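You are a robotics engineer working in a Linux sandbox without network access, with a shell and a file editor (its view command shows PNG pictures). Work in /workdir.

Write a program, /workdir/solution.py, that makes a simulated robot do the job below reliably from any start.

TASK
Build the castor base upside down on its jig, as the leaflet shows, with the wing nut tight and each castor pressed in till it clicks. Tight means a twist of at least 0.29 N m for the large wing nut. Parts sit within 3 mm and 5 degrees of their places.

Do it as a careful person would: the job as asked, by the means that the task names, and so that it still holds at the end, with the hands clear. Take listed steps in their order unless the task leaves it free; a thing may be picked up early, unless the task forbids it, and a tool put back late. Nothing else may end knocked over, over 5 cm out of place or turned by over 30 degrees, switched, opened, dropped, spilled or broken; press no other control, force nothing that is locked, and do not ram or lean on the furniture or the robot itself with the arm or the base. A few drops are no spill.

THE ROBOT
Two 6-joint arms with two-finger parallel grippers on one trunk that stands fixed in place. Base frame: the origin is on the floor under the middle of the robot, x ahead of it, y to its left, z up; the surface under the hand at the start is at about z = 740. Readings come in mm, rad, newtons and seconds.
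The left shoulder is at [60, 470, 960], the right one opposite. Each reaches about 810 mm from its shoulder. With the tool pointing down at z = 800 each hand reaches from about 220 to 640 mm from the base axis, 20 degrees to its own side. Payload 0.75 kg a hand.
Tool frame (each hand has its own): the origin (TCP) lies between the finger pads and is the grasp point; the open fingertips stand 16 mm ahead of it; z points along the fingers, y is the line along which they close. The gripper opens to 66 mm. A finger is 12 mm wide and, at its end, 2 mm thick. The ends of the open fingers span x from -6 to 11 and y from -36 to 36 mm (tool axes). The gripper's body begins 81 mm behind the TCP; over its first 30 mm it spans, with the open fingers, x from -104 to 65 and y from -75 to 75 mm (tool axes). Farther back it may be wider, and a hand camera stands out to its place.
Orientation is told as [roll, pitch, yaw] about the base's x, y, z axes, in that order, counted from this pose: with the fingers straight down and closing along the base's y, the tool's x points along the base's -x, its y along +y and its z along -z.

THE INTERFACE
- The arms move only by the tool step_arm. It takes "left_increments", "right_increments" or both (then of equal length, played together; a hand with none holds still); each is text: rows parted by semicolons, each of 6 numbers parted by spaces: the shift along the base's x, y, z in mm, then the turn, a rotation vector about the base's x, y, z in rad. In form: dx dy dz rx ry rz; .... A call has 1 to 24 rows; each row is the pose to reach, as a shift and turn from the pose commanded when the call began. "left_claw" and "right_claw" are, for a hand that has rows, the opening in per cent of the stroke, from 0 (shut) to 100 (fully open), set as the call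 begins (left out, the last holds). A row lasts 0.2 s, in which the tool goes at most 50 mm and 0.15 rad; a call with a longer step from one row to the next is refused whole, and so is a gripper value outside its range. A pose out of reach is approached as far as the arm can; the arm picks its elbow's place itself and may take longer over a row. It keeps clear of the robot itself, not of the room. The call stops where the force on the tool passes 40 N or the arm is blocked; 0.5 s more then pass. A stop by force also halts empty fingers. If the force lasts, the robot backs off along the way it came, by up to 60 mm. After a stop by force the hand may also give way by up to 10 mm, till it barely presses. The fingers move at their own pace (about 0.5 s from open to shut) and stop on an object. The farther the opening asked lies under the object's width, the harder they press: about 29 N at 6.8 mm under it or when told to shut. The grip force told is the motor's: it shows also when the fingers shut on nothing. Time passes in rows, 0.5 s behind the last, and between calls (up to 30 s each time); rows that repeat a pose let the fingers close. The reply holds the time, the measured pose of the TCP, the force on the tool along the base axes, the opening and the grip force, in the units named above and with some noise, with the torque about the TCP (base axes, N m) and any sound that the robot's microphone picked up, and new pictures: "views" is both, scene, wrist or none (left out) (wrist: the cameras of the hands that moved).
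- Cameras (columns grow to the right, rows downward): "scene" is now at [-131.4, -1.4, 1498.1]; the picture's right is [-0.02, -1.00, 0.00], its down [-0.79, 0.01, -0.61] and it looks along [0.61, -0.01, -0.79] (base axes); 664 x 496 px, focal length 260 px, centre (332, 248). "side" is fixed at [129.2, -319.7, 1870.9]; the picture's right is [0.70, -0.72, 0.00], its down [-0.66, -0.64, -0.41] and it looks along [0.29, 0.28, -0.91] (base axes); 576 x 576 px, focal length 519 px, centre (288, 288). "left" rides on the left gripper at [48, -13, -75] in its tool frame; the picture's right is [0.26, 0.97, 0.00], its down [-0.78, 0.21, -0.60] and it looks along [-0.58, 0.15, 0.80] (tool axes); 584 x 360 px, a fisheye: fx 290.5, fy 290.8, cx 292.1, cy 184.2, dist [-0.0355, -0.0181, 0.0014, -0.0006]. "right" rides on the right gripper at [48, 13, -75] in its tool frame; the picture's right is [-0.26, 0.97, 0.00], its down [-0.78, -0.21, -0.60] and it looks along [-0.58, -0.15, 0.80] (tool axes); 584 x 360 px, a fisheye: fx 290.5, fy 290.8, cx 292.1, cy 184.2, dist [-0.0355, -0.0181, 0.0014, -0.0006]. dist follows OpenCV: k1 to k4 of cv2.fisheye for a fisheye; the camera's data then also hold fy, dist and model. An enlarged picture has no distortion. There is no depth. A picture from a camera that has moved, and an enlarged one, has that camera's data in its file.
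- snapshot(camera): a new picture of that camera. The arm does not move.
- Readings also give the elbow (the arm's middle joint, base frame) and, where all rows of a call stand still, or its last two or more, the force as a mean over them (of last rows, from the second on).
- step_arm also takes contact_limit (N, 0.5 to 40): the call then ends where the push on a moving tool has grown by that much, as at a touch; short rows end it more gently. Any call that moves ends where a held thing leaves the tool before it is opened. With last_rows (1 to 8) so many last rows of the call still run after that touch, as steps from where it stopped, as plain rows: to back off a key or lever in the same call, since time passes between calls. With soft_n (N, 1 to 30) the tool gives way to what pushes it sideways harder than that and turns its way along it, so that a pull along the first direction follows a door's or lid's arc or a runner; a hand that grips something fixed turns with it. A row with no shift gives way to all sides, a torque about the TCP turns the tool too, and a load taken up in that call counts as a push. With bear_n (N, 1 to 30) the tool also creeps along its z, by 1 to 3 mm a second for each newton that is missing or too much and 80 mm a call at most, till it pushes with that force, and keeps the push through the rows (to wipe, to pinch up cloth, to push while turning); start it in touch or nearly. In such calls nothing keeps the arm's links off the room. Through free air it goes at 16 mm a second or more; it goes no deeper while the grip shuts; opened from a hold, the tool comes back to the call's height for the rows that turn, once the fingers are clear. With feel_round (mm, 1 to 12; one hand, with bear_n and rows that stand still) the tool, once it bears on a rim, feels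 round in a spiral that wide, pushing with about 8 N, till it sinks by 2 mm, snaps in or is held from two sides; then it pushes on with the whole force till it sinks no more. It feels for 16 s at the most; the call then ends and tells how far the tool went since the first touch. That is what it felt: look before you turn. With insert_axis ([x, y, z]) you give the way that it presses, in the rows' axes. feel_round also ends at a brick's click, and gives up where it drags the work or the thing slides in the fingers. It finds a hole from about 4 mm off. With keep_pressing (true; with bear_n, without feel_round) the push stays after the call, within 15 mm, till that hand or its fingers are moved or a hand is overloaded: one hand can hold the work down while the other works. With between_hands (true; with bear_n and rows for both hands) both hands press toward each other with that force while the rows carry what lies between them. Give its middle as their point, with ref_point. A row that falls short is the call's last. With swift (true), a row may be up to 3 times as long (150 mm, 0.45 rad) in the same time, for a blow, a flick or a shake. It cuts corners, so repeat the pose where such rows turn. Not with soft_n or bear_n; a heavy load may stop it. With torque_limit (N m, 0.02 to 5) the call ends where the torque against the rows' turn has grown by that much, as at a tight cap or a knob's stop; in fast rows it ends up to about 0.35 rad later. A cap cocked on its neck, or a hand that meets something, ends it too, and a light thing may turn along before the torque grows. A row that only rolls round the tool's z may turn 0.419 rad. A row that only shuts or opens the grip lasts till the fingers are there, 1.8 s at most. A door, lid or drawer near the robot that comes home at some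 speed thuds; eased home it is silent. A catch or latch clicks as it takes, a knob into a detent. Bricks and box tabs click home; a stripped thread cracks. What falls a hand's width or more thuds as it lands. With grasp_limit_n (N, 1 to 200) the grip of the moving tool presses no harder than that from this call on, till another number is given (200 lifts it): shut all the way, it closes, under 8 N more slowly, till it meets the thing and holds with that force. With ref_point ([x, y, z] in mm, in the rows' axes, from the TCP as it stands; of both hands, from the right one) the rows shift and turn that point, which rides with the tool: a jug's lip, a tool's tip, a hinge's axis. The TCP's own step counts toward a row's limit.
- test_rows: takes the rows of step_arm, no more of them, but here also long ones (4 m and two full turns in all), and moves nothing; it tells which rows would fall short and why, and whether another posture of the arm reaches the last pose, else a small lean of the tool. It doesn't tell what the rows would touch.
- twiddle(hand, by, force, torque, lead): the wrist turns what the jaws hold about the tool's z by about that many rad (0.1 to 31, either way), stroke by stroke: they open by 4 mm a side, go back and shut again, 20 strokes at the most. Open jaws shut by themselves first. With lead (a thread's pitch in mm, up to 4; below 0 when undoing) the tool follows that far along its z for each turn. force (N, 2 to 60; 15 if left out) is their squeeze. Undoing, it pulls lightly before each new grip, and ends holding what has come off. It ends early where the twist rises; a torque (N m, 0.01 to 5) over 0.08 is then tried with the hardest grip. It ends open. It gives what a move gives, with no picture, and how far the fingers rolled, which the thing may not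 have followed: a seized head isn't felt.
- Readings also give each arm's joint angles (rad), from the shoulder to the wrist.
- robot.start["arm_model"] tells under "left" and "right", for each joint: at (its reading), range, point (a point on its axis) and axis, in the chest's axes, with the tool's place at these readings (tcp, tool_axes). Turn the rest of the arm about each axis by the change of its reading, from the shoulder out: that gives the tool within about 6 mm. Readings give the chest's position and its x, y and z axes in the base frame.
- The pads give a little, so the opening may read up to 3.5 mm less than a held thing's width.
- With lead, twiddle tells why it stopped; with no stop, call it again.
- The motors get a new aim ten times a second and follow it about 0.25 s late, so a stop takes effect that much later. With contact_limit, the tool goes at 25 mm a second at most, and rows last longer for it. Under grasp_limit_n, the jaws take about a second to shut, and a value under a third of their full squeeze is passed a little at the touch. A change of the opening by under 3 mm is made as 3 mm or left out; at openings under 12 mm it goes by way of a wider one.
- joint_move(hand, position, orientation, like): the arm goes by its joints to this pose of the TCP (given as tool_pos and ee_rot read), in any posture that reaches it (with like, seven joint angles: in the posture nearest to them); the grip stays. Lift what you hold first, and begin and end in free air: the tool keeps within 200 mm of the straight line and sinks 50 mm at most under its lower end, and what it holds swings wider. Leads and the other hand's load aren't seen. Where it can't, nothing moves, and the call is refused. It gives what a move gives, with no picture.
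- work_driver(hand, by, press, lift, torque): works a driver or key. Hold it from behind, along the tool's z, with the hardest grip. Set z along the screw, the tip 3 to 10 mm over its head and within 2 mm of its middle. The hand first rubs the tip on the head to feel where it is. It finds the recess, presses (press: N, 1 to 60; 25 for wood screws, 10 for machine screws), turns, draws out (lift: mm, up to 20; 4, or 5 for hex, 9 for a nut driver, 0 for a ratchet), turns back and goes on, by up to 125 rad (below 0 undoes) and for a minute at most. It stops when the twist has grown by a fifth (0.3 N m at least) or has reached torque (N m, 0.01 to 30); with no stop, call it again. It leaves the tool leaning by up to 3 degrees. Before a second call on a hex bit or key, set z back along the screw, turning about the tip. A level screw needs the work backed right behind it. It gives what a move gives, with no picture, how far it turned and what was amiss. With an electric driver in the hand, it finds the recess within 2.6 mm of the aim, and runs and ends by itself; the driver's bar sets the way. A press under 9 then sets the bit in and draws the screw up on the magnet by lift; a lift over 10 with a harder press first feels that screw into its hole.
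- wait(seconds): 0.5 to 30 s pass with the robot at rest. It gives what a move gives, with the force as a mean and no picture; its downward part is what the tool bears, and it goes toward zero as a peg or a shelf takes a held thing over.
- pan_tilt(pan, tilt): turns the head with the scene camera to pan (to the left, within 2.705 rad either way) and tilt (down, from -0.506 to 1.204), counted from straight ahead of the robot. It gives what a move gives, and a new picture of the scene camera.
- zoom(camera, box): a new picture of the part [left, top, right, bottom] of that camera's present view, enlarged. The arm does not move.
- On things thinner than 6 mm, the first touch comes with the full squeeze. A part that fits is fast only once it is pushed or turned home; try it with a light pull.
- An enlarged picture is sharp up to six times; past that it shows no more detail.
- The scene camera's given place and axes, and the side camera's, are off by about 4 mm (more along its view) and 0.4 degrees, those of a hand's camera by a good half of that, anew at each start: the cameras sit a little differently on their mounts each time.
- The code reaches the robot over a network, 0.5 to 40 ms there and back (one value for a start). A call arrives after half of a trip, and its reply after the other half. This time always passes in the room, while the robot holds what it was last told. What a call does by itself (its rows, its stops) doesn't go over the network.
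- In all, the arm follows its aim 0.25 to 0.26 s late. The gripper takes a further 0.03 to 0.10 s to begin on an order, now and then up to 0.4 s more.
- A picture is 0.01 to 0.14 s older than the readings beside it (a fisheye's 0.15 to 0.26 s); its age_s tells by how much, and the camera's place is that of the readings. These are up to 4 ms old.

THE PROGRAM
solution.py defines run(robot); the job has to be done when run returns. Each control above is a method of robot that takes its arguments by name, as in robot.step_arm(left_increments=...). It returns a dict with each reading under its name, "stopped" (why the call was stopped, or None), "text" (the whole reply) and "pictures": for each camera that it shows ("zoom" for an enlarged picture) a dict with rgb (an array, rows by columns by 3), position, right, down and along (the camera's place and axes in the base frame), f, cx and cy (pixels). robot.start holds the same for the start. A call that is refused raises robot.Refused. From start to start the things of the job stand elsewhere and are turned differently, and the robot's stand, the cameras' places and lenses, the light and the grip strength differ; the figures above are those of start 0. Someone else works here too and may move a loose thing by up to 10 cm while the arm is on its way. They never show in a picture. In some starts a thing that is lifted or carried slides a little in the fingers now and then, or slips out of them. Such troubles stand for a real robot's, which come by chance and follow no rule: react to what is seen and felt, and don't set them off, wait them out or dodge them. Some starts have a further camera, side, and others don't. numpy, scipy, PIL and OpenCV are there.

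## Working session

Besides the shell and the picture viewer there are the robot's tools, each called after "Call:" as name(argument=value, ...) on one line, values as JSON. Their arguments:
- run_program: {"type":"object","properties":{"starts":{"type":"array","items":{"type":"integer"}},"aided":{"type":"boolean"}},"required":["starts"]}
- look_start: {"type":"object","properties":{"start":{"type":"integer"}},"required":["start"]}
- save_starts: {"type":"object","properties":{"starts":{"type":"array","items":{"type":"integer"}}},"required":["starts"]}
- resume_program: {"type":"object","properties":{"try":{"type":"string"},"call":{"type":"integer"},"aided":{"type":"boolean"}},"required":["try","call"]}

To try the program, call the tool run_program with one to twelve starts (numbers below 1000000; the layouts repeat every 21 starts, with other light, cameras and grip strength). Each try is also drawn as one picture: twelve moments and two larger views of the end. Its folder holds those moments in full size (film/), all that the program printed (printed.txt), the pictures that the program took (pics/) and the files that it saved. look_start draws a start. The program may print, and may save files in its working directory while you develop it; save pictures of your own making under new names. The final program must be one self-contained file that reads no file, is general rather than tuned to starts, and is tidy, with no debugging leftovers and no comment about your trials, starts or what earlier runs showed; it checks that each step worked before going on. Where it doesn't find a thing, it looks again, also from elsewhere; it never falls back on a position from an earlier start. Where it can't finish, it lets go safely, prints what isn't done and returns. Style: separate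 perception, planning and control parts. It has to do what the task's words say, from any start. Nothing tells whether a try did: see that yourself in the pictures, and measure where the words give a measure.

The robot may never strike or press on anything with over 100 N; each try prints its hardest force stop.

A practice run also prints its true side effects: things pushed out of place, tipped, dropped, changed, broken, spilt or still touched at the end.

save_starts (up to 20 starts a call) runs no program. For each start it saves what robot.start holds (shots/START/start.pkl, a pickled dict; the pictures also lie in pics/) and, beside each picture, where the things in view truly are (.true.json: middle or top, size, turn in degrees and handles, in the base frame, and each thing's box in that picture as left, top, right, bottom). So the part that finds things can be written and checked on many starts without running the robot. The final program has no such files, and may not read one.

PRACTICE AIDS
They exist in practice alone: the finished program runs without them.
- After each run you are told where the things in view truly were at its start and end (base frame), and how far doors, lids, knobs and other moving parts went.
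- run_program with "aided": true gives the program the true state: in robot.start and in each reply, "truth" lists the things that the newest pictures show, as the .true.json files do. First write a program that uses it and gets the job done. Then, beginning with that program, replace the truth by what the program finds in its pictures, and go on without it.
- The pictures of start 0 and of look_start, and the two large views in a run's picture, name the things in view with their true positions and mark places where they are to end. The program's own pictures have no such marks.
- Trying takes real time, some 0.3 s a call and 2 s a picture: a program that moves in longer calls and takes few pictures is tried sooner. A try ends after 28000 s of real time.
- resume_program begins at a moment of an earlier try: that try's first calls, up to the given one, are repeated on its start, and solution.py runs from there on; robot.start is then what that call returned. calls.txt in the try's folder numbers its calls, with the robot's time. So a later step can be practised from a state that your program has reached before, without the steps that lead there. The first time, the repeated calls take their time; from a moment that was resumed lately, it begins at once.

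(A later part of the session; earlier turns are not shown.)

```bash
cd /workdir; cat src/23_survey.py; cat dev/mk.sh dev/dbg.py dev/lib.py dev/store.py
```

```text
def stitch(pictures):
    """One picture out of enlarged parts of the same camera's view."""
    f = pictures[0]["f"]
    boxes = np.array([np.r_[-p["cx"], -p["cy"], np.shape(p["rgb"])[1] - p["cx"],
                            np.shape(p["rgb"])[0] - p["cy"]] * f / p["f"] for p in pictures])
    low = boxes[:, :2].min(0) + 2
    size = (boxes[:, 2:].max(0) - 2 - low).astype(int)
    rgb = np.zeros((size[1], size[0], 3), np.uint8)
    for picture, box in zip(pictures, boxes):
        scale = f / picture["f"]
        cv2.warpAffine(np.ascontiguousarray(picture["rgb"]),
                       np.c_[np.eye(2) * scale, box[:2] - low + (scale - 1) / 2],
                       tuple(size), rgb, cv2.INTER_LINEAR, cv2.BORDER_TRANSPARENT)
    return dict(pictures[0], rgb=rgb, cx=-low[0], cy=-low[1])


class Colours:
    """A view's colours, as they differ from that of the bare work top round the jig."""

    def __init__(self, view, centre):
        colour = np.log(cv2.GaussianBlur(view.rgb.astype(np.float32), (0, 0), 2) + 10)
        smooth = view.tensor(2.0)[..., ::2].sum(2) < FAINT ** 2
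        spots = tuple(self.samples(view, centre).astype(int).T[::-1])
        usual = self.commonest(colour[spots][smooth[spots]] if smooth[spots].any() else colour[spots])
        colour -= usual
        self.light, self.warmth = colour.mean(2), colour[..., 0] - colour[..., 2]
        tint = np.linalg.norm(colour - self.light[..., None], axis=2) / max(norm(usual - usual.mean()), 0.08)
        patches = cv2.connectedComponents((smooth & (tint < 1.1)).astype(np.uint8), connectivity=4)[1]
        area, plain = np.bincount(patches.ravel()), smooth & (tint < 0.7)
        self.shaded = (tint < 0.9) & (self.light > -0.9) & (self.light < 0.2)
        tint, light = (np.bincount(patches.ravel(), part.ravel()) / np.maximum(area, 1) for part in (tint, self.light))
        bare = (area > 300) & (tint < 0.55) & (light > -0.6) & (light < 0.25) & (np.arange(len(area)) > 0)
        self.bare = bare[patches]
        broad = cv2.morphologyEx((self.bare & plain).astype(np.uint8), cv2.MORPH_OPEN, round_kernel(8))
        count, patches = cv2.connectedComponents(broad)
        self.top = (np.bincount(patches[spots], minlength=count) > 0.03 * len(spots[0]))[patches] & (broad > 0)

    @staticmethod
    def samples(view, centre):
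        """Pixels of the work top to both sides of the jig; many of them show it bare."""
        places = centre + np.array(list(itertools.product(range(-220, 201, 20), range(-460, 461, 20), [0])))
        pixels = view.project(places[np.linalg.norm(places - centre, axis=1) > 235])
        return pixels[view.contains(pixels)]

    @staticmethod
    def commonest(colours):
        hues = colours - 0.85 * colours.mean(1, keepdims=True)
        alike = np.linalg.norm(hues[:, None] - hues, axis=-1) < 0.06
        return np.median(colours[alike[alike.sum(1).argmax()]], 0)

    def like(self, shape):
        """The pixels that have a colour which a part may have."""
        darkest, lightest, coldest, warmest = TONES[shape]
        return ((self.light > darkest) & (self.light < lightest) & ~self.bare
                & (self.warmth > coldest) & (self.warmth < warmest))


def all_round(count):
    """Directions that are spread evenly over the sphere."""
    rise = (np.arange(count) + 0.5) / count * 2 - 1
    angles = np.arange(count) * math.pi * (3 - math.sqrt(5))
    return np.c_[np.sqrt(1 - rise ** 2)[:, None] * np.c_[np.cos(angles), np.sin(angles)], rise]


def pitched(step):
    """Directions all round in a shape's x-z plane."""
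    return [(math.sin(angle * DEG), 0, math.cos(angle * DEG)) for angle in range(0, 360, step)]


TONES = {LEG: (-3, 3, -0.3, 0.5), DISC: (-1, 1, 0.65, 3), CASTOR: (-3, -0.25, -0.1, 0.5),
         WASHER: (-0.3, 1, 0, 0.6), BUSH: (-0.25, 3, 0.05, 0.6), NUT: (-1, 1, -0.3, 0.6)}
USUAL_RESTS = {     # in the order of the search: large parts first
    LEG: resting(LEG, [EZ], 72), DISC: resting(DISC, [EZ], 1), CASTOR: resting(CASTOR, [EY, -EY], 24),
    WASHER: resting(WASHER, [EZ], 1), BUSH: np.r_[resting(BUSH, [EZ, -EZ], 1), resting(BUSH, [(1, 0, 0.2)], 18)],
    NUT: resting(NUT, [EZ], 12, 2)}
ODD_RESTS = {
    LEG: resting(LEG, [EY, -EY, (0.07, 0, -1), (0.15, 0, 1), (-0.15, 0, 1)], 72),
    DISC: resting(DISC, [(0.2, 0, 1), (0.4, 0, 1), (0.36, 0, -1), -EZ], 12),
    CASTOR: resting(CASTOR, [*pitched(15), *all_round(40)], 18),
    BUSH: resting(BUSH, pitched(20)[1:9], 18), NUT: resting(NUT, all_round(40), 14),
    WASHER: resting(WASHER, [(0.3, 0, 1), (0.7, 0, 1)], 10)}
LOOK_ALIKES = {     # turns of a part that leave most of its outline as it is
    CASTOR: [shift(AXLE) @ turn(EY, k * 15 * DEG) @ turn(EZ, flip) @ shift(-AXLE)
             for k in range(24) for flip in (0, math.pi)]}
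FIXTURE_RESTS = {RACK: resting(RACK, [EZ], 120, 2), PEG_BOARD: resting(PEG_BOARD, [EZ], 120, 2),
                 STAND: resting(STAND, [EZ], 8, 4), LEAFLET: turn(EZ, np.arange(-24, 25) * DEG)}


def observe(view, shape, pose, spread, covers=(), reach=0, widths=(5, 3, 2, 1.3, 1, 1)):
    """A shape fitted to a view, from a pose that may be off by reach, among some other bodies."""
    body, others = Body(pose, spread, shape), view.covers
    view.covers = others + [(cover.shape, cover.pose, False) for cover in covers]
    if reach:
        depth = apply(inverse(view.camera.pose) @ pose, shape.middle)[2]
        offset, _ = best_offset(view, [body], reach * view.f / depth)
        body.pose = shift(view.camera.pose[:3, :2] @ offset * depth / view.f) @ pose
    fit([(view, [body])], widths)
    view.covers = others
    return body


def best_of(bodies):
    return max(bodies, key=lambda body: body.evidence)


def locate(view, shape, poses, spread, covers, reach):
    """The best fit from the first of some poses or, if that is poor, from any of them; or None."""
    covers = [body for body in covers if norm(body.centre - poses[0][:3, 3]) < body.shape.radius + 170]
    widths = (8, 5, 3, 2, 1.3, 1, 1)
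    fits = [observe(view, shape, poses[0], spread, covers),
            observe(view, shape, poses[0], spread, covers, reach, widths)]
    if best_of(fits).support < 0.64:
        fits += [observe(view, shape, pose, spread, covers, reach, widths) for pose in poses[1:]]
    body = best_of(fits)
    return body if body.support > 0.5 and body.seen > 20 else None


def find_hub(view):
    """The hub on its jig, anywhere before the robot, or None."""
    box = np.array(list(itertools.product((350, 720), (-300, 300), [TABLE + 45])))
    matches = EdgeMap(view).search(HUB, resting(HUB, [EZ], 12, 5), outlined(view, [box]), 6)
    hubs = [observe(view, HUB, pose, level_spread(pose, 8, 8, 0.007, 0.2), widths=(8, 5, 3, 2, 1.3, 1, 1))
            for _, poses in matches[:2] for pose in poses[:1]]
    if not hubs or best_of(hubs).support < 0.55:
        return None
    pose = best_of(hubs).pose
    place = view.on_level(view.project(pose[:3, 3]), TABLE)
    return Body(frame(rot(EZ * heading(pose[:, 0])), place), shape=HUB)


class Survey:
    """What one view of the work top shows, apart from the things that are known already."""

    def __init__(self, edges, supports, known, region, colours):
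        """Parts may lie on the supports, but not on the other known things."""
        self.view, self.edges, self.colours = edges.view, edges, colours
        self.known, self.found, self.region = supports + known, [], region.copy()
        for body in self.known:
            self.explain(body, body in supports)

    def explain(self, body, support=False):
        """Takes a thing out of the search."""
        if not support and body.shape is not DISC:
            mask = silhouette(self.view, [body], 2)
            self.edges.blank(mask)
            self.region &= ~mask
        elif len(body.shape.edges):
            self.edges.erase(body)

    def fixtures(self):
        behind = self.known[0].pose[:3, 3] + list(itertools.product((250, 450), (-200, 200), [LEAFLET.middle[2]]))
        for shape, rests in FIXTURE_RESTS.items():
            region = outlined(self.view, [behind]) if shape is LEAFLET else self.region
            matches = self.edges.search(shape, rests, region, 12)
            bodies = [observe(self.view, shape, poses[0], level_spread(poses[0], 5, 1, 0.004, 0.05),
                              widths=(3, 2, 1.3, 1)) for _, poses in matches[:3]]
            if bodies and best_of(bodies).support > 0.5:
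                self.known.append(best_of(bodies))
                self.explain(self.known[-1], True)
        return [body for body in self.known if body.shape in FIXTURE_RESTS]

    def strange(self):
        """The pixels that show neither the bare work top nor a thing that is known."""
        return ~self.colours.bare & ~silhouette(self.view, self.known + self.found, 12)

    def parts(self, wanted):
        """Finds up to so many loose parts of each shape, first in their usual rests, then in any."""
        for rests, least in ((USUAL_RESTS, 0.6), (ODD_RESTS, 0.48)):
            for shape, count in wanted.items():
                missing = count - sum(body.shape is shape for body in self.found)
                if missing > 0:
                    self.look_for(shape, rests[shape] if rests is USUAL_RESTS
                                  else np.r_[USUAL_RESTS[shape], rests[shape]], missing, least)
        return self.found

    def likely_region(self, shape, like):
        """Where a part's middle may be: among pixels of its colour, but not on some broad thing."""
        if shape is LEG:
            return self.region & like
        scale = self.view.f / norm(self.view.camera.pose[:3, 3] - self.known[0].centre)
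        broad = cv2.morphologyEx(self.strange().astype(np.uint8), cv2.MORPH_OPEN,
                                 np.ones((round(30 * scale), round(200 * scale)), np.uint8))
        like = like & self.region & (broad == 0)
        return self.region & (cv2.blur(like.astype(np.float32), (round(shape.radius * 0.7 * scale),) * 2) > 0.25)

    def look_for(self, shape, rests, count, least):
        floor, like = Relief(self.known + self.found).widened(-3), self.colours.like(shape)
        matches = self.edges.search(shape, rests, self.likely_region(shape, like), 30 + 8 * count)
        matches = [(score, poses, apply(poses[0], shape.middle)) for score, poses in matches if score > 0.45]
        bodies = []
        while matches and len(bodies) < count + 8 and sum(b.support > 0.62 for b in bodies) < count:
            score, _, place = matches[0]
            same = [norm(other - place) < min(30, shape.radius) for _, _, other in matches]
            rivals = [pose for (other, poses, _), near in zip(matches, same) if near and other > score - 0.06
                      for pose in poses]
            matches = [match for match, near in zip(matches, same) if not near]
            bodies.append(self.examine(shape, rivals[:8], floor))
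            if like[silhouette(self.view, bodies[-1:])].mean() < 0.4:
                bodies[-1].support = 0.0
        for body in sorted(bodies, key=lambda body: -body.support):
            column, row = self.view.project(body.centre).clip(0, self.view.size - 1).astype(int)
            if count > 0 and body.support > least and self.region[row, column]:
                self.found.append(body)
                self.explain(body)
                count -= 1

    def examine(self, shape, poses, floor):
        """The best fit from some matches, and from the turns of that fit that look much like it."""
        covers = self.known + self.found
        body = best_of(self.settled(shape, pose, floor, covers) for pose in poses)
        if shape in LOOK_ALIKES and body.support > 0.42:
            turned = [observe(self.view, shape, body.pose @ change, None, covers, widths=(1.5,))
                      for change in LOOK_ALIKES[shape]]
            turned.sort(key=lambda other: -other.evidence)
            body = best_of([body] + [self.settled(shape, other.pose, floor, covers) for other in turned[:3]])
        return body

    def settled(self, shape, pose, floor, covers):
        """Fits a match, once it is moved along its ray till it lies on what is under it."""
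        ray = self.view.camera.pose[:3, 3] - apply(pose, shape.middle)
        moves = np.outer(np.arange(-30, 90), ray / ray[2])
        points = apply(pose, shape.points) + moves[:, None]
        clear = (points[..., 2] - floor[Relief.cells(points)]).min(1) > -0.8
        pose = shift(moves[clear.argmax()]) @ pose
        return observe(self.view, shape, pose, level_spread(pose, 4, 1.5, 0.06, 0.2), covers,
                       widths=(3, 2, 1.3, 1, 1))
#!/bin/bash
# debug build; args = python lines appended (RESUME=..., UNTIL=...)
cd /workdir; (cat src/*.py dev/store.py dev/dbg.py; for a in "$@"; do echo "$a"; done) > solution.py; python3 -m py_compile solution.py && echo built
LOG=[]
class Proxy:
    def __init__(s,robot,n=0): s._r=robot; s.start=robot.start; s.Refused=robot.Refused; s.n=n; s.t=robot.start.get('t',0); Proxy.me=s; s.last={}; s.peak=0
    def __getattr__(s,name):
        if name.startswith('_'): raise AttributeError(name)
        def call(**k):
            try: r=getattr(s._r,name)(**k)
            except s.Refused as e: LOG.append(dict(name=name,args=k,refused=str(e))); note('REFUSED',name,str(e)[:200]); raise
            s.n+=1; s.t=r.get('t',s.t)
            keep={a:b for a,b in r.items() if a not in('pictures','arm_model')}
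            if 'left_tool_pos' in r: s.last=keep
            if r.get('stopped'): note('STOP',r['stopped'])
            if r.get('heard'): note('HEARD',r['heard'])
            LOG.append(dict(name=name,args=k,reply=keep,n=s.n,where=[f.name for f in traceback.extract_stack() if f.name not in('hook','<lambda>')][-9:-2])); return r
        return call
def note(*a):
    line='[%d %.0fs] '%(Proxy.me.n,Proxy.me.t)+' '.join(('%.2f'%x if isinstance(x,(float,np.floating)) else str(x)) for x in a)
    with open('notes.txt','a') as f: f.write(line+'\n')
def hooked(owner,name):
    def deco(f):
        old=owner[name] if isinstance(owner,dict) else getattr(owner,name)
        def hook(*a,**k): return f(old,*a,**k)
        if isinstance(owner,dict): owner[name]=hook
        else: setattr(owner,name,hook)
    return deco
def force(arm): return np.array(Proxy.me.last[arm.side+'_ft_force'])
DEPTH=[0]; SEEN=[]
@hooked(globals(),'locate')
def _(old,view,shape,poses,spread,covers,reach):
    b=old(view,shape,poses,spread,covers,reach); SEEN.append((b or Body(poses[0],shape=shape),bool(b),poses[0])); return b
def watch(name):
    @hooked(Observer,name)
    def _(old,o,view,*a):
        top=not DEPTH[0]; n=Proxy.me.n; t=time.process_time()
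        if top: os.makedirs('o',exist_ok=True); store((o,view,a),'o/%04d_%s.pkl'%(n,name)); SEEN.clear()
        DEPTH[0]+=1
        try: r=old(o,view,*a)
        finally: DEPTH[0]-=1
        if top:
            if name in('overview','close_view'):
                sc=o.scene; bodies=sc.loose+sc.assembly()+sc.fixtures; im=overlay(view,bodies)
                note(name,'cpu %.1f'%(time.process_time()-t),'turned %.1f'%(sc.turned/DEG),'fitted',len(sc.fitted),'missing',{s.name:c for s,c in sc.missing().items() if c},'loose',[(b.shape.name[:4],*b.centre.round().astype(int).tolist()) for b in sc.loose])
            else:
                view.__dict__.setdefault('found',[]).extend(b for b,_,_ in SEEN)
                if name=='find_nut' and r is not None: view.found.append(Body(o.scene.hub.pose@o.scene.fitted[NUT,0],shape=NUT))
                im=overlay(view,view.found)
                note('   ',name,*['%s %s s%.2f n%d d%s'%(b.shape.name,'' if ok else 'LOST',b.support,b.seen,difference(b.pose,g)*U) for b,ok,g in SEEN],'' if name not in('find_nut','seated_slot') else r,'cpu %.1f'%(time.process_time()-t))
                del_found=view.found
            os.makedirs('s',exist_ok=True); cv2.imwrite('s/%04d.jpg'%n,im[...,::-1],[1,88])
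        return r
for _n in 'overview close_view refine find_load find_leg find_support seated_slot find_released find_nut'.split(): watch(_n)
@hooked(Job,'step')
def _(old,j):
    os.makedirs('st',exist_ok=True); store(j,'st/%04d.pkl'%Proxy.me.n); pickle.dump(LOG,open('log.pkl','wb'))
    if UNTIL(j): raise KeyboardInterrupt
    try: return old(j)
    except Trouble as e: note('TROUBLE',type(e).__name__,str(e),[f.name for f in traceback.extract_tb(e.__traceback__) if f.name!='hook'][2:]); raise
@hooked(Calibration,'solve')
def _(old,c):
    r=old(c); note('cal',r,c.hub.pose[:3,3]); return r
@hooked(Worker,'carry_out')
def _(old,w,m): note('MOVE',m.arm.side,m.body.shape.name,m.body.centre,'cost %.1f'%m.cost,'staging' if m.staging else ''); old(w,m)
@hooked(Worker,'grasp')
def _(old,w,arm,body,k):
    tool=body.pose@GRIPS[body.shape].poses[k]
    try: old(w,arm,body,k)
    finally: note('  grasp',k,'tilt %.0f'%(180-lean(arm.pose)/DEG),'q',np.array2string(arm.q,precision=2),'miss',difference(tool,arm.pose)*U,'width %.1f of %.1f'%(arm.opening,GRIPS[body.shape].widths[k]),'F',force(arm))
@hooked(Worker,'release')
def _(old,w,arm,e):
    note('  release',e[:3,3],'off',difference(arm.pose@arm.load.held,e)*U,'tilt %.0f'%(180-lean(arm.pose)/DEG),'q',np.array2string(arm.q,precision=2),'F',force(arm)); return old(w,arm,e)
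@hooked(Insertion,'look')
def _(old,s): old(s); note('  look miss',s.miss,'rot',difference(s.arm.pose,s.tool(0))[3:]*57.3,'F',force(s.arm),'w %.1f'%s.arm.opening)
@hooked(Arm,'press')
def _(old,arm,goal,point,f):
    try: old(arm,goal,point,f)
    finally: note('  press',f,'tip',apply(arm.pose,point)-apply(goal,point),'rot',difference(arm.pose,goal)[3:]*57.3,'F',force(arm))
@hooked(Worker,'turn_hub')
def _(old,w,a):
    t=w.scene.turned; note('TURN %.0f'%(a/DEG)); old(w,a); note('  turned %.1f -> %.1f'%(wrap(w.scene.turned-t)/DEG,w.scene.turned/DEG))
@hooked(Spanner,'stroke')
def _(old,s,slowly):
    r=old(s,slowly); note('  stroke',slowly,r); return r
@hooked(Scene,'adopt')
def _(old,s,b,slot): note('FITTED',b.shape.name,slot); old(s,b,slot)
RESUME=None; UNTIL=lambda j:False
@hooked(Job,'__init__')
def _(old,j,rig):
    if RESUME: j.__dict__.update(fetch(RESUME,Proxy.me).__dict__); AFTER(j)
    else: old(j,rig)
@hooked(Rig,'__init__')
def _(old,r,robot):
    if not RESUME: old(r,robot)
AFTER=lambda j:None
_run=run
def run(robot):
    try: _run(Proxy(robot,int(RESUME[-8:-4]) if RESUME else 0))
    except KeyboardInterrupt: pass
    except Exception: print(traceback.format_exc()[-900:]); note(traceback.format_exc())
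    finally: pickle.dump(LOG,open('log.pkl','wb')); note('END')
import glob,sys
sys.path.insert(0,'/workdir/dev')
for _f in sorted(glob.glob('/workdir/src/*.py')): exec(compile(open(_f).read(),_f,'exec'))
exec(compile(open('/workdir/dev/store.py').read(),'store','exec'))
from tools import load,pics,tile,rect
import pickle,json,time,os
def draw(view,bodies,scale=1,crop=None,gamma=1,pad=15):
    im=cv2.resize((255*(view.rgb/255.)**gamma).astype(np.uint8),None,fx=scale,fy=scale,interpolation=cv2.INTER_CUBIC); allp=[]
    for b in bodies:
        pl,tg,_=visible_edges(view,b,bodies)
        if not len(pl): continue
        px,n,_=edge_pixels(view,b,pl,tg); o,t=match_edges(view,px,n,1.)
        if crop is None or crop is True or b is crop: allp.append(px)
        for p,tt in zip(px,t):
            q=(p+.5)*scale-.5
            cv2.circle(im,(int(round(q[0])),int(round(q[1]))),1,(0,255,0) if tt>.4 else (255,0,0),-1)
    if crop is not None and allp:
        a=np.vstack(allp); lo=np.maximum((a.min(0)-pad)*scale,0).astype(int); hi=((a.max(0)+pad)*scale).astype(int)
        im=im[lo[1]:hi[1],lo[0]:hi[0]]
    return im
def shapefit(build,P,sight,free,iters=6,widths=(3,2,1.3,1,1,1),prior=3.):
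    """build(P)->dict name->Shape; sight: [(view,[bodies with .kind])]; fits params `free` with all poses"""
    for it in range(iters):
        S=build(P)
        for v,g in sight:
            for b in g: b.shape=S[b.kind]
        dS=[build({**P,k:P[k]+1e-3}) for k in free]
        bodies=[b for b in dict.fromkeys(b for v,g in sight for b in(v.camera,*g)) if b.spread is not None]
        sl={b:slice(6*i,6*i+6) for i,b in enumerate(bodies)}; n=6*len(bodies); N=np.zeros((n+len(free),)*2); g_=np.zeros(len(N))
        N[n:,n:]=np.eye(len(free))/prior**2; w=widths[min(it,len(widths)-1)]; res=[]
        for b in bodies:
            W=np.linalg.inv(b.spread); N[sl[b],sl[b]]=W; g_[sl[b]]=W@untwist(inverse(b.pose)@b.guess)
        for v,g in sight:
            for b in g:
                pl,tg,num=visible_edges(v,b,g)
                if not len(pl): continue
                px,nm,loc=edge_pixels(v,b,pl,tg); o,t=match_edges(v,px,nm,w)
                s=np.c_[nm,-(nm*loc[:,:2]).sum(1)/loc[:,2]]*v.f/loc[:,2:]
                J=np.zeros((len(pl),len(N))); own=s@(v.camera.pose[:3,:3].T@b.pose[:3,:3])
                if v.camera in sl: J[:,sl[v.camera]]=np.c_[-s,np.cross(s,loc)]
                if b in sl: J[:,sl[b]]=np.c_[own,np.cross(pl,own)]
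                eye=apply(inverse(b.pose),v.camera.pose[:3,3])
                for k,d in enumerate(dS):
                    p2,_,n2=d[b.kind].facing(eye); m=dict(zip(n2,p2))
                    dp=np.array([m.get(i,p)-p for i,p in zip(num,pl)])/1e-3; dp[np.abs(dp).max(1)>500]=0
                    J[:,n+k]=(dp*own).sum(1)
                Wt=J.T*(t/w**2); N+=Wt@J; g_+=Wt@o; res.append(np.c_[o,t])
        C=np.linalg.inv(N); st=C@g_
        for b in bodies: b.pose=b.pose@twist(st[sl[b]])
        for k,name in enumerate(free): P[name]+=st[n+k]
    r=np.vstack(res); print('rms',np.sqrt((r[:,0]**2*r[:,1]).sum()/r[:,1].sum()).round(3),'trust',r[:,1].mean().round(2))
    print({k:(round(float(P[k]),2),round(float(np.sqrt(C[n+i,n+i])),2)) for i,k in enumerate(free)})
    S=build(P)
    for v,g in sight:
        for b in g: b.shape=S[b.kind]
    return S
def kb(kind,S,pose,spread=None):
    b=Body(pose,spread,S[kind]); b.kind=kind; return b
import pickle,time,zlib,traceback,io,os
np.set_printoptions(precision=1,suppress=True,linewidth=200)
SHAPES=dict({s.name:s for s in(HUB,LEG,DISC,WASHER,NUT,BUSH,CASTOR,RACK,PEG_BOARD,STAND,LEAFLET)},jig=JIG,f1=FINGERS[1],f2=FINGERS[-1])
SHAPE_IDS={id(s):k for k,s in SHAPES.items()}
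U=np.array([1,1,1,57.3,57.3,57.3])
def _vget(v):
    d=dict(v.__dict__,tensors={})
    if '_png' not in v.__dict__: v._png=cv2.imencode('.png',np.ascontiguousarray(v.rgb),[cv2.IMWRITE_PNG_COMPRESSION,1])[1]
    d['_png']=v._png; d.pop('rgb'); return d
def _vset(v,d): v.__dict__.update(d); v.rgb=cv2.imdecode(d['_png'],1)
View.__getstate__=_vget; View.__setstate__=_vset
class _P(pickle.Pickler):
    def persistent_id(s,o):
        if isinstance(o,Shape): return ('shape',SHAPE_IDS[id(o)])
        if isinstance(o,type) and globals().get(o.__name__) is o and o.__module__==View.__module__: return ('class',o.__name__)
        if type(o).__name__ in('Proxy','Fake'): return ('robot','')
class _L(pickle.Unpickler):
    def persistent_load(s,p): return SHAPES[p[1]] if p[0]=='shape' else globals()[p[1]] if p[0]=='class' else s.robot
def store(o,f):
    b=io.BytesIO(); _P(b,4).dump(o); open(f,'wb').write(zlib.compress(b.getvalue(),1))
def fetch(f,robot=None):
    l=_L(io.BytesIO(zlib.decompress(open(f,'rb').read()))); l.robot=robot; return l.load()
def overlay(view,bodies,covers=()):
    im=view.rgb.copy()
    for b in bodies:
        pl,tg,_=visible_edges(view,b,[*bodies,*covers])
        if not len(pl): continue
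        px,n,_=edge_pixels(view,b,pl,tg); o,t=match_edges(view,px,n,1.)
        for p,tt in zip(px,t): cv2.circle(im,(int(round(p[0])),int(round(p[1]))),1,(0,255,0) if tt>.4 else (255,0,0),-1)
    return im
```

```bash
cd /workdir; grep -n "find_support\|FITTED\|seated_slot\|look miss" runs/026_start2/notes.txt | awk -F'[][]' '$2+0>780' | cut -c1-200 | head -90; ls runs/026_start2/o | wc -l
```

```text
379:[786 891s]     find_support leg  s0.78 n241 d[ 3.9  4.8 -0.8  0.2 -0.  -2.8]  cpu 0.1
380:[786 891s]   look miss [-11.7  -7.8  36.7] rot [-0.5  1.2  3.2] F [-1.6 -3.1  0.8] w 23.6
382:[792 896s]     find_support leg  s0.78 n237 d[-0.3 -0.1 -0.1  0.  -0.1 -0.1]  cpu 0.1
383:[792 896s]   look miss [ 0.6 -0.4 24.2] rot [-0.1 -0.4 -0.3] F [1.5 3.4 0.1] w 23.6
385:[794 898s]     find_support leg  s0.75 n227 d[ 0.4 -0.1 -0.   0.  -0.  -0.1]  cpu 0.1
386:[794 898s]   look miss [-0.6  0.3 11.2] rot [ 0.8 -0.   0.2] F [0.6 0.5 1.8] w 23.6
389:[799 902s]     seated_slot leg  s0.77 n214 d[-0.2 -0.3 -0.5  0.2 -0.1 -0.1] 2 cpu 0.1
390:[799 902s] FITTED bush 2
394:[814 916s]     seated_slot None cpu 0.0
397:[822 928s]     find_support leg  s0.79 n31 d[-1.   1.2 -0.5 -0.  -0.1 -0.6]  cpu 0.1
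398:[822 928s]   look miss [-2.5 -1.1 32.4] rot [0.2 0.6 1.7] F [-0.3  0.3  0.2] w 44.5
400:[826 931s]     find_support leg  s0.80 n80 d[-0.  -0.  -0.1 -0.1  0.   0. ]  cpu 0.1
401:[826 931s]   look miss [-0.2  0.3 25.7] rot [ 0.2 -0.1  0.1] F [0.7 0.8 0.3] w 44.5
403:[828 932s]     find_support leg  s0.82 n126 d[-0.1 -0.  -0.1 -0.  -0.  -0.2]  cpu 0.1
404:[828 932s]   look miss [ 0.6  0.7 10.5] rot [ 0.5 -0.1  0.3] F [-0.2 -0.7  0.1] w 44.5
409:[834 939s]     seated_slot leg  s0.81 n201 d[-0.1  1.  -0.3  0.1 -0.  -0.1] 3 cpu 0.1
410:[834 939s] FITTED castor 3
413:[837 948s]     seated_slot None cpu 0.0
416:[845 960s]     find_support leg  s0.76 n260 d[ 7.1  1.9  1.6  0.4 -0.3  3.5]  cpu 0.1
417:[845 960s]   look miss [-12.4  -4.9  29. ] rot [-1.   0.9 -2.8] F [-3.1  0.2  0.1] w 44.5
419:[850 963s]     find_support leg  s0.77 n241 d[-0.1 -0.4  0.4  0.1 -0.1  0.1]  cpu 0.1
420:[850 963s]   look miss [ 0.2 -0.  23.6] rot [-0.4 -0.1 -0.2] F [ 2.8  0.4 -0.5] w 44.5
422:[852 965s]     find_support leg  s0.74 n199 d[ 0.3  0.3  0.4  0.1  0.  -0.1]  cpu 0.1
423:[852 965s]   look miss [ 0.8  0.6 11.5] rot [-0.3 -0.4  0.1] F [-7.1 -1.4  1.5] w 44.5
428:[858 971s]     seated_slot leg  s0.67 n139 d[-0.2 -2.5  2.  -0.1 -0.2 -0.6] 4 cpu 0.1
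429:[858 971s] FITTED castor 4
432:[860 978s]     seated_slot None cpu 0.0
439:[877 1002s]     seated_slot None cpu 0.0
442:[886 1018s]     find_support leg  s0.54 n46 d[ 3.9  5.1 -0.6 -0.   0.  -3.2]  cpu 0.1
443:[886 1018s]   look miss [-8.2 -9.5 33.1] rot [0.7 3.7 3.2] F [ 0.6 -0.6  0.9] w 44.4
445:[893 1023s]     find_support leg  s0.73 n42 d[ 0.5 -0.7  0.3  0.  -0.   0.1]  cpu 0.1
446:[893 1023s]   look miss [-1.2  1.6 24.2] rot [ 0.2  0.2 -0.2] F [ 1.7  1.2 -1.8] w 44.4
448:[896 1024s]     find_support leg  s0.72 n42 d[ 0.1 -0.1 -0.  -0.  -0.  -0. ]  cpu 0.1
449:[896 1024s]   look miss [-0.4  0.  25.9] rot [0.4 0.2 0.5] F [-1.7 -2.  -1.2] w 44.4
451:[898 1026s]     find_support leg  s0.75 n65 d[ 0.6  0.6 -0.3  0.  -0.  -0.2]  cpu 0.1
452:[898 1026s]   look miss [ 0.8  1.2 14.8] rot [ 0.5 -0.  -0.5] F [-0.1 -0.2  0.9] w 44.4
457:[904 1033s]     seated_slot leg  s0.77 n158 d[ 1.3 -0.9  0.2  0.  -0.2 -0.1] 2 cpu 0.1
458:[904 1033s] FITTED castor 2
464:[913 1052s]     seated_slot None cpu 0.0
471:[935 1087s]     seated_slot None cpu 0.0
474:[944 1100s]     find_support leg LOST s0.00 n0 d[0. 0. 0. 0. 0. 0.]  cpu 0.1
475:[944 1100s]   look miss [-0.4  2.1 36.3] rot [0.  0.2 0.9] F [ 0.3 -0.6  1.7] w 44.5
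477:[950 1104s]     find_support leg  s0.66 n63 d[ 5.1  0.8  0.1 -0.1 -0.1  3.3]  cpu 0.1
478:[950 1104s]   look miss [-9.2 -2.2 24.3] rot [ 0.1 -0.1 -3.1] F [ 2.   1.3 -0.8] w 44.5
480:[954 1106s]     find_support leg  s0.79 n66 d[-0.  -0.1 -0.3 -0.   0.  -0. ]  cpu 0.1
481:[954 1106s]   look miss [ 0.5  0.6 24.8] rot [ 0.   0.  -0.2] F [0.4 0.3 0.4] w 44.5
483:[957 1108s]     find_support leg  s0.80 n64 d[ 0.1  0.2  0.  -0.   0.   0.1]  cpu 0.1
484:[957 1108s]   look miss [-0.4 -0.4 26.3] rot [-0.2  0.3 -0.4] F [-3.5 -2.8 -1.3] w 44.5
486:[959 1110s]     find_support leg  s0.76 n96 d[-0.1 -0.5 -1.1  0.   0.1  0.1]  cpu 0.1
487:[959 1110s]   look miss [-0.   0.6 11.4] rot [ 0.5 -0.1 -0.1] F [-1.4 -0.5  1.5] w 44.5
492:[965 1116s]     seated_slot leg  s0.75 n179 d[-0.8 -0.8  0.1 -0.  -0.   0.1] 0 cpu 0.1
493:[965 1116s] FITTED castor 0
499:[974 1135s]     seated_slot None cpu 0.0
506:[988 1156s]     seated_slot None cpu 0.0
509:[994 1167s]     find_support leg LOST s0.00 n0 d[0. 0. 0. 0. 0. 0.]  cpu 0.1
510:[994 1167s]   look miss [-0.5  1.3 40.5] rot [-0.9  0.5  3.5] F [-1.1  0.6  1.1] w 44.7
512:[1000 1171s]     find_support leg LOST s0.00 n0 d[0. 0. 0. 0. 0. 0.]  cpu 0.1
513:[1000 1171s]   look miss [ 0.4  0.1 25. ] rot [ 0.5 -0.2 -0.1] F [-1.4 -1.3 -0.5] w 44.7
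515:[1002 1173s]     find_support leg LOST s0.00 n0 d[0. 0. 0. 0. 0. 0.]  cpu 0.1
516:[1002 1173s]   look miss [ 4.   2.1 21. ] rot [ 0.  -0.9  0.6] F [-6.3 -4.9  4.2] w 44.7
518:[1010 1178s]     find_support leg LOST s0.00 n0 d[0. 0. 0. 0. 0. 0.]  cpu 0.1
519:[1010 1178s]   look miss [-0.1 -0.6 25.5] rot [-0.1 -0.  -0.5] F [ 1.   0.  -2.2] w 44.7
521:[1012 1180s]     find_support leg LOST s0.00 n0 d[0. 0. 0. 0. 0. 0.]  cpu 0.1
522:[1012 1180s]   look miss [ 1.7  1.5 21.2] rot [ 0.  -0.5  0.4] F [-2.8 -0.8  3.9] w 44.7
524:[1020 1186s]     find_support leg LOST s0.00 n0 d[0. 0. 0. 0. 0. 0.]  cpu 0.1
525:[1020 1186s]   look miss [ 0.6 -0.2 25.6] rot [ 0.3 -0.9 -0.2] F [ 0.4 -0.7 -0.9] w 44.7
527:[1022 1188s]     find_support leg LOST s0.00 n0 d[0. 0. 0. 0. 0. 0.]  cpu 0.1
528:[1022 1188s]   look miss [ 2.9  3.7 21.2] rot [ 0.5 -0.8  0.6] F [-5.7 -5.5  2.3] w 44.7
530:[1027 1192s]     find_support leg LOST s0.00 n0 d[0. 0. 0. 0. 0. 0.]  cpu 0.1
531:[1027 1192s]   look miss [-0.4  0.7 25.4] rot [ 0.3 -0.5 -0.5] F [ 2.6  1.9 -1.7] w 44.7
533:[1032 1195s]     find_support leg LOST s0.00 n0 d[0. 0. 0. 0. 0. 0.]  cpu 0.1
534:[1032 1195s]   look miss [ 0.7 -0.1 26.1] rot [ 0.1 -0.3  0. ] F [ 2.3  3.  -0.9] w 44.7
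536:[1034 1197s]     find_support leg LOST s0.00 n0 d[0. 0. 0. 0. 0. 0.]  cpu 0.1
537:[1034 1197s]   look miss [ 5.2  3.1 21.2] rot [ 0.3 -1.   0.6] F [-5.9 -4.2  2.7] w 44.7
539:[1042 1202s]     find_support leg LOST s0.00 n0 d[0. 0. 0. 0. 0. 0.]  cpu 0.1
540:[1042 1202s]   look miss [ 0.3  0.7 25.2] rot [ 0.1 -0.2  0.2] F [ 2.3  1.8 -1.4] w 44.7
542:[1047 1206s]     find_support leg LOST s0.00 n0 d[0. 0. 0. 0. 0. 0.]  cpu 0.1
543:[1047 1206s]   look miss [ 0.3 -0.1 26. ] rot [ 0.  -0.2  0. ] F [ 1.9  0.2 -1.5] w 44.7
545:[1049 1207s]     find_support leg LOST s0.00 n0 d[0. 0. 0. 0. 0. 0.]  cpu 0.1
546:[1049 1207s]   look miss [ 2.2  0.6 21.1] rot [ 0.4 -0.6 -0. ] F [-6.6 -3.3  4.9] w 44.7
554:[1075 1236s]     seated_slot None cpu 0.0
557:[1083 1250s]     find_support leg  s0.70 n81 d[ 1.6 -0.5  0.9  0.  -0.1  0.8]  cpu 0.1
558:[1083 1250s]   look miss [-1.1 -3.3 35.5] rot [-0.4 -0.9  0.9] F [-0.1  0.9  1.9] w 44.5
560:[1090 1255s]     find_support leg  s0.76 n135 d[ 0.1  0.1  0.4  0.1 -0.   0.1]  cpu 0.1
561:[1090 1255s]   look miss [-2.7  1.7 23.4] rot [ 0.  -0.1  0.9] F [-2.2  0.3 -1. ] w 44.5
563:[1096 1259s]     find_support leg  s0.72 n126 d[-0.1 -0.1 -0.   0.   0.   0.1]  cpu 0.1
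564:[1096 1259s]   look miss [ 0.2 -0.2 23.8] rot [ 0.  -0.3 -0. ] F [ 3.3  0.5 -0.5] w 44.5
566:[1098 1260s]     find_support leg  s0.76 n149 d[-0.7 -1.  -0.1  0.  -0.  -0.6]  cpu 0.1
567:[1098 1260s]   look miss [ 2.   0.9 11. ] rot [ 0.1 -0.1  0.3] F [-6.2 -2.3  1.8] w 44.5
573:[1105 1268s]     seated_slot leg  s0.76 n279 d[-0.6 -3.1  1.9 -0.  -0.  -1.2] 1 cpu 0.1
332
```

```bash
cd /workdir; cat dev/t.py; cat dev/all.sh; cat dev/mock.py
```

```text
#!/usr/bin/env python3
# tile pictures: t.py cols size files...
import sys; sys.path.insert(0,'/workdir/dev')
from tools import *
n,s=int(sys.argv[1]),int(sys.argv[2]); ims=[]
for f in sys.argv[3:]:
    i=np.array(Image.open(f).convert('RGB')); i=cv2.resize(i,None,fx=s/max(i.shape),fy=s/max(i.shape),interpolation=cv2.INTER_AREA)
    cv2.putText(i,os.path.basename(f)[:-4][:22],(3,13),0,.45,(255,255,0),1); ims.append(i)
tile(ims,n,'a.png')
#!/bin/bash
cd /workdir/dev; export OMP_NUM_THREADS=1
A=(${@:-$(seq 0 19)}); h=$(( (${#A[@]}+1)/2 ))
(python3 mock.py ${A[@]:0:$h} > /tmp/a.txt 2>&1 &  python3 mock.py ${A[@]:$h} > /tmp/b.txt 2>&1; wait); cat /tmp/a.txt /tmp/b.txt | sed 's/np.float64//g; s/np.float32//g' | cut -c1-250
# ideal-execution simulation of Job on the saved first surveys
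import lib
from lib import *
import traceback
np.set_printoptions(precision=1,suppress=True,linewidth=170)
SH={s.name:s for s in(LEG,DISC,WASHER,NUT,BUSH,CASTOR,RACK,PEG_BOARD,STAND,LEAFLET)}
class Fake:
    class Refused(Exception): pass
    def __init__(s,n):
        s.start=pickle.load(open(f'/workdir/shots/{n}/start.pkl','rb')); s.t=0; s.calls=0; s.pics=0
        s.ch={a:Chain(s.start['arm_model'][a],s.start['chest position']) for a in('left','right')}
        s.cmd={a:frame(Rotation.from_euler('xyz',s.start[a+'_ee_rot']).as_matrix()@DOWN,s.start[a+'_tool_pos']) for a in s.ch}
        s.open={a:66. for a in s.ch}; s.width=0; s.heard=None; s.lag=0
    def reply(s):
        r=dict(stopped=None,text='')
        for a,T in s.cmd.items():
            q=s.ch[a].angles(T); q=q-s.ch[a].jacobian(q)[2]*Arm.GIVE; q[5]-=s.lag*s.ch[a].signs[5]; T=s.ch[a].reading(q)
            r[a+'_ee_rot']=Rotation.from_matrix(T[:3,:3]@DOWN).as_euler('xyz'); r[a+'_tool_pos']=T[:3,3]; r[a+'_joint angles']=np.insert(q,2,0); r[a+'_grip_width']=s.open[a]
        if s.heard: r['heard']=s.heard; s.heard=None
        s.calls+=1; return r
    def joint_move(s,hand,position,orientation,like):
        s.cmd[hand]=frame(Rotation.from_euler('xyz',orientation).as_matrix()@DOWN,position); s.t+=1; return s.reply()
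    def step_arm(s,**k):
        for a in s.ch:
            if a+'_increments' in k:
                rows=np.array([r.split() for r in k[a+'_increments'].split(';')],float); assert len(rows)<=24
                P=[s.cmd[a]]+[stepped(s.cmd[a],r) for r in rows]
                for x,y in zip(P,P[1:]):
                    d=difference(y,x); roll=norm(d[:3])<.01 and norm(np.cross(d[3:],x[:3,2]))<1e-3
                    if norm(d[:3])>50 or norm(d[3:])>(.419 if roll else .15): raise s.Refused(str(d))
                s.cmd[a]=P[-1]; s.t+=.2*len(rows)+.5
                if a+'_claw' in k: s.open[a]=k[a+'_claw']*.66 or s.width
        return s.reply()
def simulate(n,verbose):
    F=pickle.load(open(f'/workdir/dev/first{n}.pkl','rb')); robot=Fake(n); log=[]
    def say(*a):
        log.append(a)
        if verbose: print('  %4.0f'%robot.t,*a)
    Arm.PLAY=np.ones(6)*1e-6
    def picture(arm,points=None): robot.pics+=1; robot.t+=.3
    Arm.picture=picture; Rig.head_view=lambda r:None; lib.find_hub=lambda v:Body(F['hub'],shape=HUB); Worker.calibrate=lambda w:None
    def overview(o,v):
        sc=o.scene; robot.t+=5
        if sc.top is None: sc.top=F['top']; sc.tall=F['tall'].astype(np.float32); sc.ground=F['ground'].astype(np.float32); sc.loose=[Body(p,shape=SH[k]) for k,p in F['loose']]; sc.fixtures=[Body(p,shape=SH[k]) for k,p in F['fix']]
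    Observer.overview=overview; Observer.refine=lambda o,v,b:True; Observer.find_released=lambda o,v,b:True; Observer.find_load=lambda o,v,t,l:None
    Observer.find_hub=lambda o,v,p,c=():p; Observer.find_leg=lambda o,v,p,s,c=():p
    H=[7.]
    def find_nut(o,v): H[0]-=.75; return H[0]
    Observer.find_nut=find_nut
    def wrap_(cls,name,f):
        old=ORIG.setdefault((cls,name),getattr(cls,name)); setattr(cls,name,lambda *a,**k:f(old,*a,**k))
    def stroke(old,s,slowly): robot.lag=.12 if H[0]<0 else 0; r=old(s,slowly); robot.lag=0; return r
    wrap_(Spanner,'stroke',stroke)
    def grasp(old,w,arm,body,k):
        robot.width=GRIPS[body.shape].widths[k]; old(w,arm,body,k); say('grasp',arm.side,body.shape.name,body.centre,'tilt %.0f'%(180-lean(arm.pose)/DEG),arm.q,'crowd',Space(w.scene).crowding(arm.pose[None],hand_points(arm.chain,GRIPS[body.shape].openings[k])))
    wrap_(Worker,'grasp',grasp)
    def release(old,w,arm,e): say('release' if w.scene.slot_near(Body(e,shape=arm.load.shape)) is not None else 'stage',e[:3,3],'tilt %.0f'%(180-lean(arm.pose)/DEG),arm.q); return old(w,arm,e)
    wrap_(Worker,'release',release)
    def turn_hub(old,w,a): robot.width=0; t=w.scene.turned; old(w,a); say('turn','%.0f of %.0f -> %.0f'%(wrap(w.scene.turned-t)/DEG,a/DEG,w.scene.turned/DEG))
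    wrap_(Worker,'turn_hub',turn_hub)
    def tighten(old,w): robot.width=33; old(w); say('tight')
    wrap_(Worker,'tighten',tighten)
    def press(old,s): robot.heard=None; s.arm.line(s.tool(2)); return True
    wrap_(Insertion,'press',press)
    def carry(old,j,move,shape):
        if move is None:
            sc,pl=j.scene,j.planner; sp=Space(sc); seats=pl.seats(shape)[1] if sc.empty(shape) else None
            print('  empty',[round(wrap(heading(sc.hub.pose[:,0])+k*72*DEG)/DEG) for k in sc.empty(shape)],'hub',sc.centre,'finish',[pl.seating_costs(sp,a,shape,seats)[0].min().round(1) for a in pl.arms])
            for b in [b for b in sc.loose if b.shape is shape]:
                print('  ',b.centre,'up',b.pose[2,:3],'yaw %.0f'%(heading(b.pose[:,0])/DEG),'take',[c.min().round(1) for c in pl.taking_costs(b,pl.arms).values()],'alone',[c.min().round(1) for c in pl.taking_costs(b,pl.arms,sc.loose).values()],'on',[o.shape.name for o in sc.lying_on(b)],'stg',len(pl.staging(b).poses),pl.staging(b).values.min().round(1))
            pickle.dump(dict(hub=sc.hub.pose,fitted={(k[0].name,k[1]):p for k,p in sc.fitted.items()},loose=[(b.shape.name,b.pose) for b in sc.loose]),open(f'/tmp/stuck{n}.pkl','wb'))
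        return old(j,move,shape)
    wrap_(Job,'carry_out',carry)
    def travel(old,w,arm,pose,opening=None,rest=0):
        try: old(w,arm,pose,opening,rest)
        except Trouble:
            sp=Space(w.scene); q=arm.chain.solve(pose); pts=arm.points(opening or 0); print('  travel',arm.side,[f.name for f in traceback.extract_stack()[-7:-2] if f.name!='<lambda>'],arm.q,q,arm.pose[:3,3],pose[:3,3],[sp.clearance(arm.chain.forward(sp.climb(arm.chain,x,pts)[-1]),pts).round() for x in(arm.q,q)]); raise
    wrap_(Worker,'travel',travel)
    t0=time.time(); job=Job(Rig(robot)); Job.TROUBLES=1; job.run()
    c=lambda k:sum(a[0]==k for a in log)
    print(n,job.undone()[:1] or 'ok','t %.0f cpu %.0f calls %d pics %d stage %d turns %d'%(robot.t,time.time()-t0,robot.calls,robot.pics,c('stage'),c('turn')),flush=True)
ORIG={}
if __name__=='__main__':
    for n in sys.argv[1:]:
        if n!='-v':
            try: simulate(int(n),'-v' in sys.argv)
            except Exception: print(n,traceback.format_exc()[-700:])
```

```bash
cd /workdir; grep "MOVE\|TURN\|turned\|find_support\|seated_slot leg\|find_leg\|FITTED" runs/026_start2/notes.txt | awk -F'[][]' '$2+0>560 && $2+0<995' | cut -c1-130 | awk '/find_support/{if(c++>0)next} /MOVE/{c=0} {print}' | grep -v overview; cat src/26_calib.py
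```

```text
[596 684s]     find_leg leg  s0.82 n185 d[-1.   0.3  0.9  0.   0.   0.7]  cpu 0.1
[620 715s] MOVE right bush [ 460.  -551.5  754.9] cost 0.3 
[631 732s]     find_support leg  s0.78 n183 d[-4.  -0.7  1.4  0.2 -0.2 -2.3]  cpu 0.0
[644 743s]     seated_slot leg  s0.76 n168 d[ 0.2 -1.1  1.5  0.1 -0.2  0.4] 0 cpu 0.1
[644 743s] FITTED bush 0
[644 743s] MOVE right bush [ 561.5 -513.9  752.1] cost 0.3 
[654 760s]     find_support leg  s0.76 n151 d[-0.4 -1.3  0.3 -0.2 -0.2 -0.5]  cpu 0.0
[668 771s]     seated_slot leg  s0.76 n192 d[-0.8  0.2  0.1 -0.2 -0.1 -0.4] 4 cpu 0.1
[668 771s] FITTED bush 4
[668 771s] MOVE right bush [ 680.5 -421.6  751.8] cost 2.8 
[680 787s]     find_support leg  s0.75 n127 d[-0.  -2.9  0.9  0.  -0.1 -0.8]  cpu 0.0
[748 838s]     seated_slot leg  s0.71 n200 d[ 1.1 -1.2  0.3  0.1 -0.3  0.3] 1 cpu 0.1
[748 838s] FITTED bush 1
[748 838s] MOVE right bush [ 413.7 -287.9  753.6] cost 3.0 
[758 854s]     find_support leg  s0.83 n132 d[ 1.6 -1.3 -0.5 -0.  -0.1 -0.1]  cpu 0.1
[770 864s]     seated_slot leg  s0.79 n198 d[ 1.5 -0.8 -0.9  0.3 -0.2 -0.1] 3 cpu 0.1
[770 864s] FITTED bush 3
[770 864s] TURN 102
[777 878s]     find_leg leg  s0.77 n410 d[ 6.3  2.   1.4  0.1 -0.1  3.8]  cpu 0.2
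[777 878s]   turned 105.4 -> 3.4
[777 878s] MOVE right bush [ 274.7 -368.4  752.4] cost 0.3 
[786 891s]     find_support leg  s0.78 n241 d[ 3.9  4.8 -0.8  0.2 -0.  -2.8]  cpu 0.1
[799 902s]     seated_slot leg  s0.77 n214 d[-0.2 -0.3 -0.5  0.2 -0.1 -0.1] 2 cpu 0.1
[799 902s] FITTED bush 2
[812 907s] MOVE right castor [ 740.6 -492.2  763.4] cost 0.8 
[822 928s]     find_support leg  s0.79 n31 d[-1.   1.2 -0.5 -0.  -0.1 -0.6]  cpu 0.1
[834 939s]     seated_slot leg  s0.81 n201 d[-0.1  1.  -0.3  0.1 -0.  -0.1] 3 cpu 0.1
[834 939s] FITTED castor 3
[834 939s] MOVE right castor [ 689.9 -247.6  760.1] cost 1.9 
[845 960s]     find_support leg  s0.76 n260 d[ 7.1  1.9  1.6  0.4 -0.3  3.5]  cpu 0.1
[858 971s]     seated_slot leg  s0.67 n139 d[-0.2 -2.5  2.  -0.1 -0.2 -0.6] 4 cpu 0.1
[858 971s] FITTED castor 4
[858 971s] MOVE right castor [ 493.7 -276.8  759.4] cost 5.0 staging
[875 1000s] MOVE right castor [ 675.9 -336.9  763.2] cost 0.9 
[886 1018s]     find_support leg  s0.54 n46 d[ 3.9  5.1 -0.6 -0.   0.  -3.2]  cpu 0.1
[904 1033s]     seated_slot leg  s0.77 n158 d[ 1.3 -0.9  0.2  0.  -0.2 -0.1] 2 cpu 0.1
[904 1033s] FITTED castor 2
[904 1033s] TURN -102
[911 1045s]     find_leg leg  s0.82 n212 d[ 6.6 10.5  0.1  0.1 -0.1 -5.9]  cpu 0.2
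[911 1045s]   turned -73.8 -> -73.9
[911 1045s] MOVE right castor [ 634.8 -510.   760.7] cost 5.0 staging
[932 1077s] MOVE right castor [ 675.3 -336.3  762.9] cost 0.9 
[944 1100s]     find_support leg LOST s0.00 n0 d[0. 0. 0. 0. 0. 0.]  cpu 0.1
[965 1116s]     seated_slot leg  s0.75 n179 d[-0.8 -0.8  0.1 -0.  -0.   0.1] 0 cpu 0.1
[965 1116s] FITTED castor 0
[965 1116s] TURN -30
[972 1127s]     find_leg leg  s0.82 n267 d[-0.2  0.9  0.6  0.2  0.  -0.7]  cpu 0.1
[972 1127s]   turned -30.5 -> -102.0
[972 1127s] MOVE right castor [ 369.7 -533.4  760.4] cost 5.1 staging
[986 1151s] MOVE right castor [ 674.9 -336.8  763. ] cost 1.0 
[994 1167s]     find_support leg LOST s0.00 n0 d[0. 0. 0. 0. 0. 0.]  cpu 0.1


def find_mount(view, mount, fingers):
    """The camera's pose in the tool's frame, from the fingers' outlines in its picture."""
    own = View.__new__(View)
    own.__dict__.update(view.__dict__, covers=[])
    own.camera = Body(mount, [2.5, 2.5, 2.5, 0.004, 0.004, 0.004])
    offset = best_offset(own, fingers, 0.06 * own.f)[0] / own.f
    own.camera.pose = mount @ shift(*(-90 * offset), 0)
    fit([(own, fingers)])
    return own.camera if min(finger.support for finger in fingers) > 0.4 else None


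def find_camera(view, hub, doubt):
    """Fits the view's camera, whose aim may be off by up to doubt, to the hub on its jig."""
    told, best = view.camera.pose, (0.0, None)
    for roll in (0.0, 0.05, -0.05, 0.1, -0.1)[:1 + 2 * round(doubt / 0.1)]:
        view.camera = Body(told, [20, 20, 20, 0.1, 0.1, 0.1])
        view.camera.pose = told @ turn(EZ, roll)
        aim_camera(view, [hub], doubt * view.f)
        fit([(view, [hub])], (8, 6, 4, 3, 2, 1.3, 1, 1))
        best = max(best, (hub.support, view.camera), key=lambda pair: pair[0])
        if best[0] > 0.72:
            break
    view.camera = best[1]
    return best[0] > 0.55


class Calibration:
    """Learns how the arms truly stand, and where the hub is, from their cameras' pictures of it.

    The unknowns of each arm are its joints' offsets, its base and its camera's mount.
    """

    ARM = [3 * DEG] * 6 + [1.5] * 3 + [0.15 * DEG] * 3 + [2.5] * 3 + [0.25 * DEG] * 3
    HUB = [15, 15, 0.1, 1e-4, 1e-4, 0.1]
    NOISE = np.diag(np.square([0.4] * 3 + [0.1 * DEG] * 3))

    def __init__(self, arms, hub):
        self.arms, self.hub, self.hub_guess = arms, hub, hub.pose.copy()
        self.mounts = [arm.mount for arm in arms]
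        self.spread = np.array(self.ARM * len(arms) + self.HUB)
        self.errors = np.zeros(len(self.spread))
        self.sightings = []

    def add(self, arm, camera, of_hub):
        """Notes a fitted camera: its pose in the hub's world, or in the tool's frame."""
        seen = inverse(self.hub.pose) @ camera.pose if of_hub else camera.pose
        noise = camera.covariance + self.NOISE * (1 if of_hub else 0.5)
        self.sightings.append((arm, arm.q if of_hub else None, seen,
                               np.linalg.cholesky(np.linalg.inv(noise)).T))

    def adopt(self, errors):
        for arm, mount, own in zip(self.arms, self.mounts, errors[:-6].reshape(-1, 18)):
            shoulder = arm.chain.shoulder
            arm.chain.offsets = own[:6]
            arm.chain.base = shift(shoulder) @ twist(own[6:12]) @ shift(-shoulder)
            arm.mount = mount @ twist(own[12:])
        self.hub.pose = self.hub_guess @ twist(errors[-6:])

    def misses(self, errors):
        self.adopt(errors)
        back = inverse(self.hub.pose)
        return np.array([weight @ untwist(inverse(seen) @ (
            arm.mount if q is None else back @ arm.chain.forward(q) @ arm.mount))
            for arm, q, seen, weight in self.sightings])

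    def solve(self):
        """Adopts the errors that explain the sightings best; gives each sighting's miss."""
        for _ in range(3):
            misses = self.misses(self.errors)
            slopes = np.stack([self.misses(self.errors + step * 1e-3) - misses
                               for step in np.diag(self.spread)], -1) * 1e3
            step = np.zeros(len(self.spread))
            for count in range(4):
                left = np.linalg.norm(misses + slopes @ step, axis=1)
                trust = 1 / np.sqrt(1 + (left / 4) ** 2) if count else np.ones(len(left))
                rows = (slopes * trust[:, None, None]).reshape(-1, len(step))
                step = -np.linalg.solve(rows.T @ rows + np.eye(len(step)), self.errors / self.spread
                                        + rows.T @ (misses * trust[:, None]).ravel())
            self.errors = self.errors + step * self.spread
        return np.linalg.norm(self.misses(self.errors), axis=1)
```

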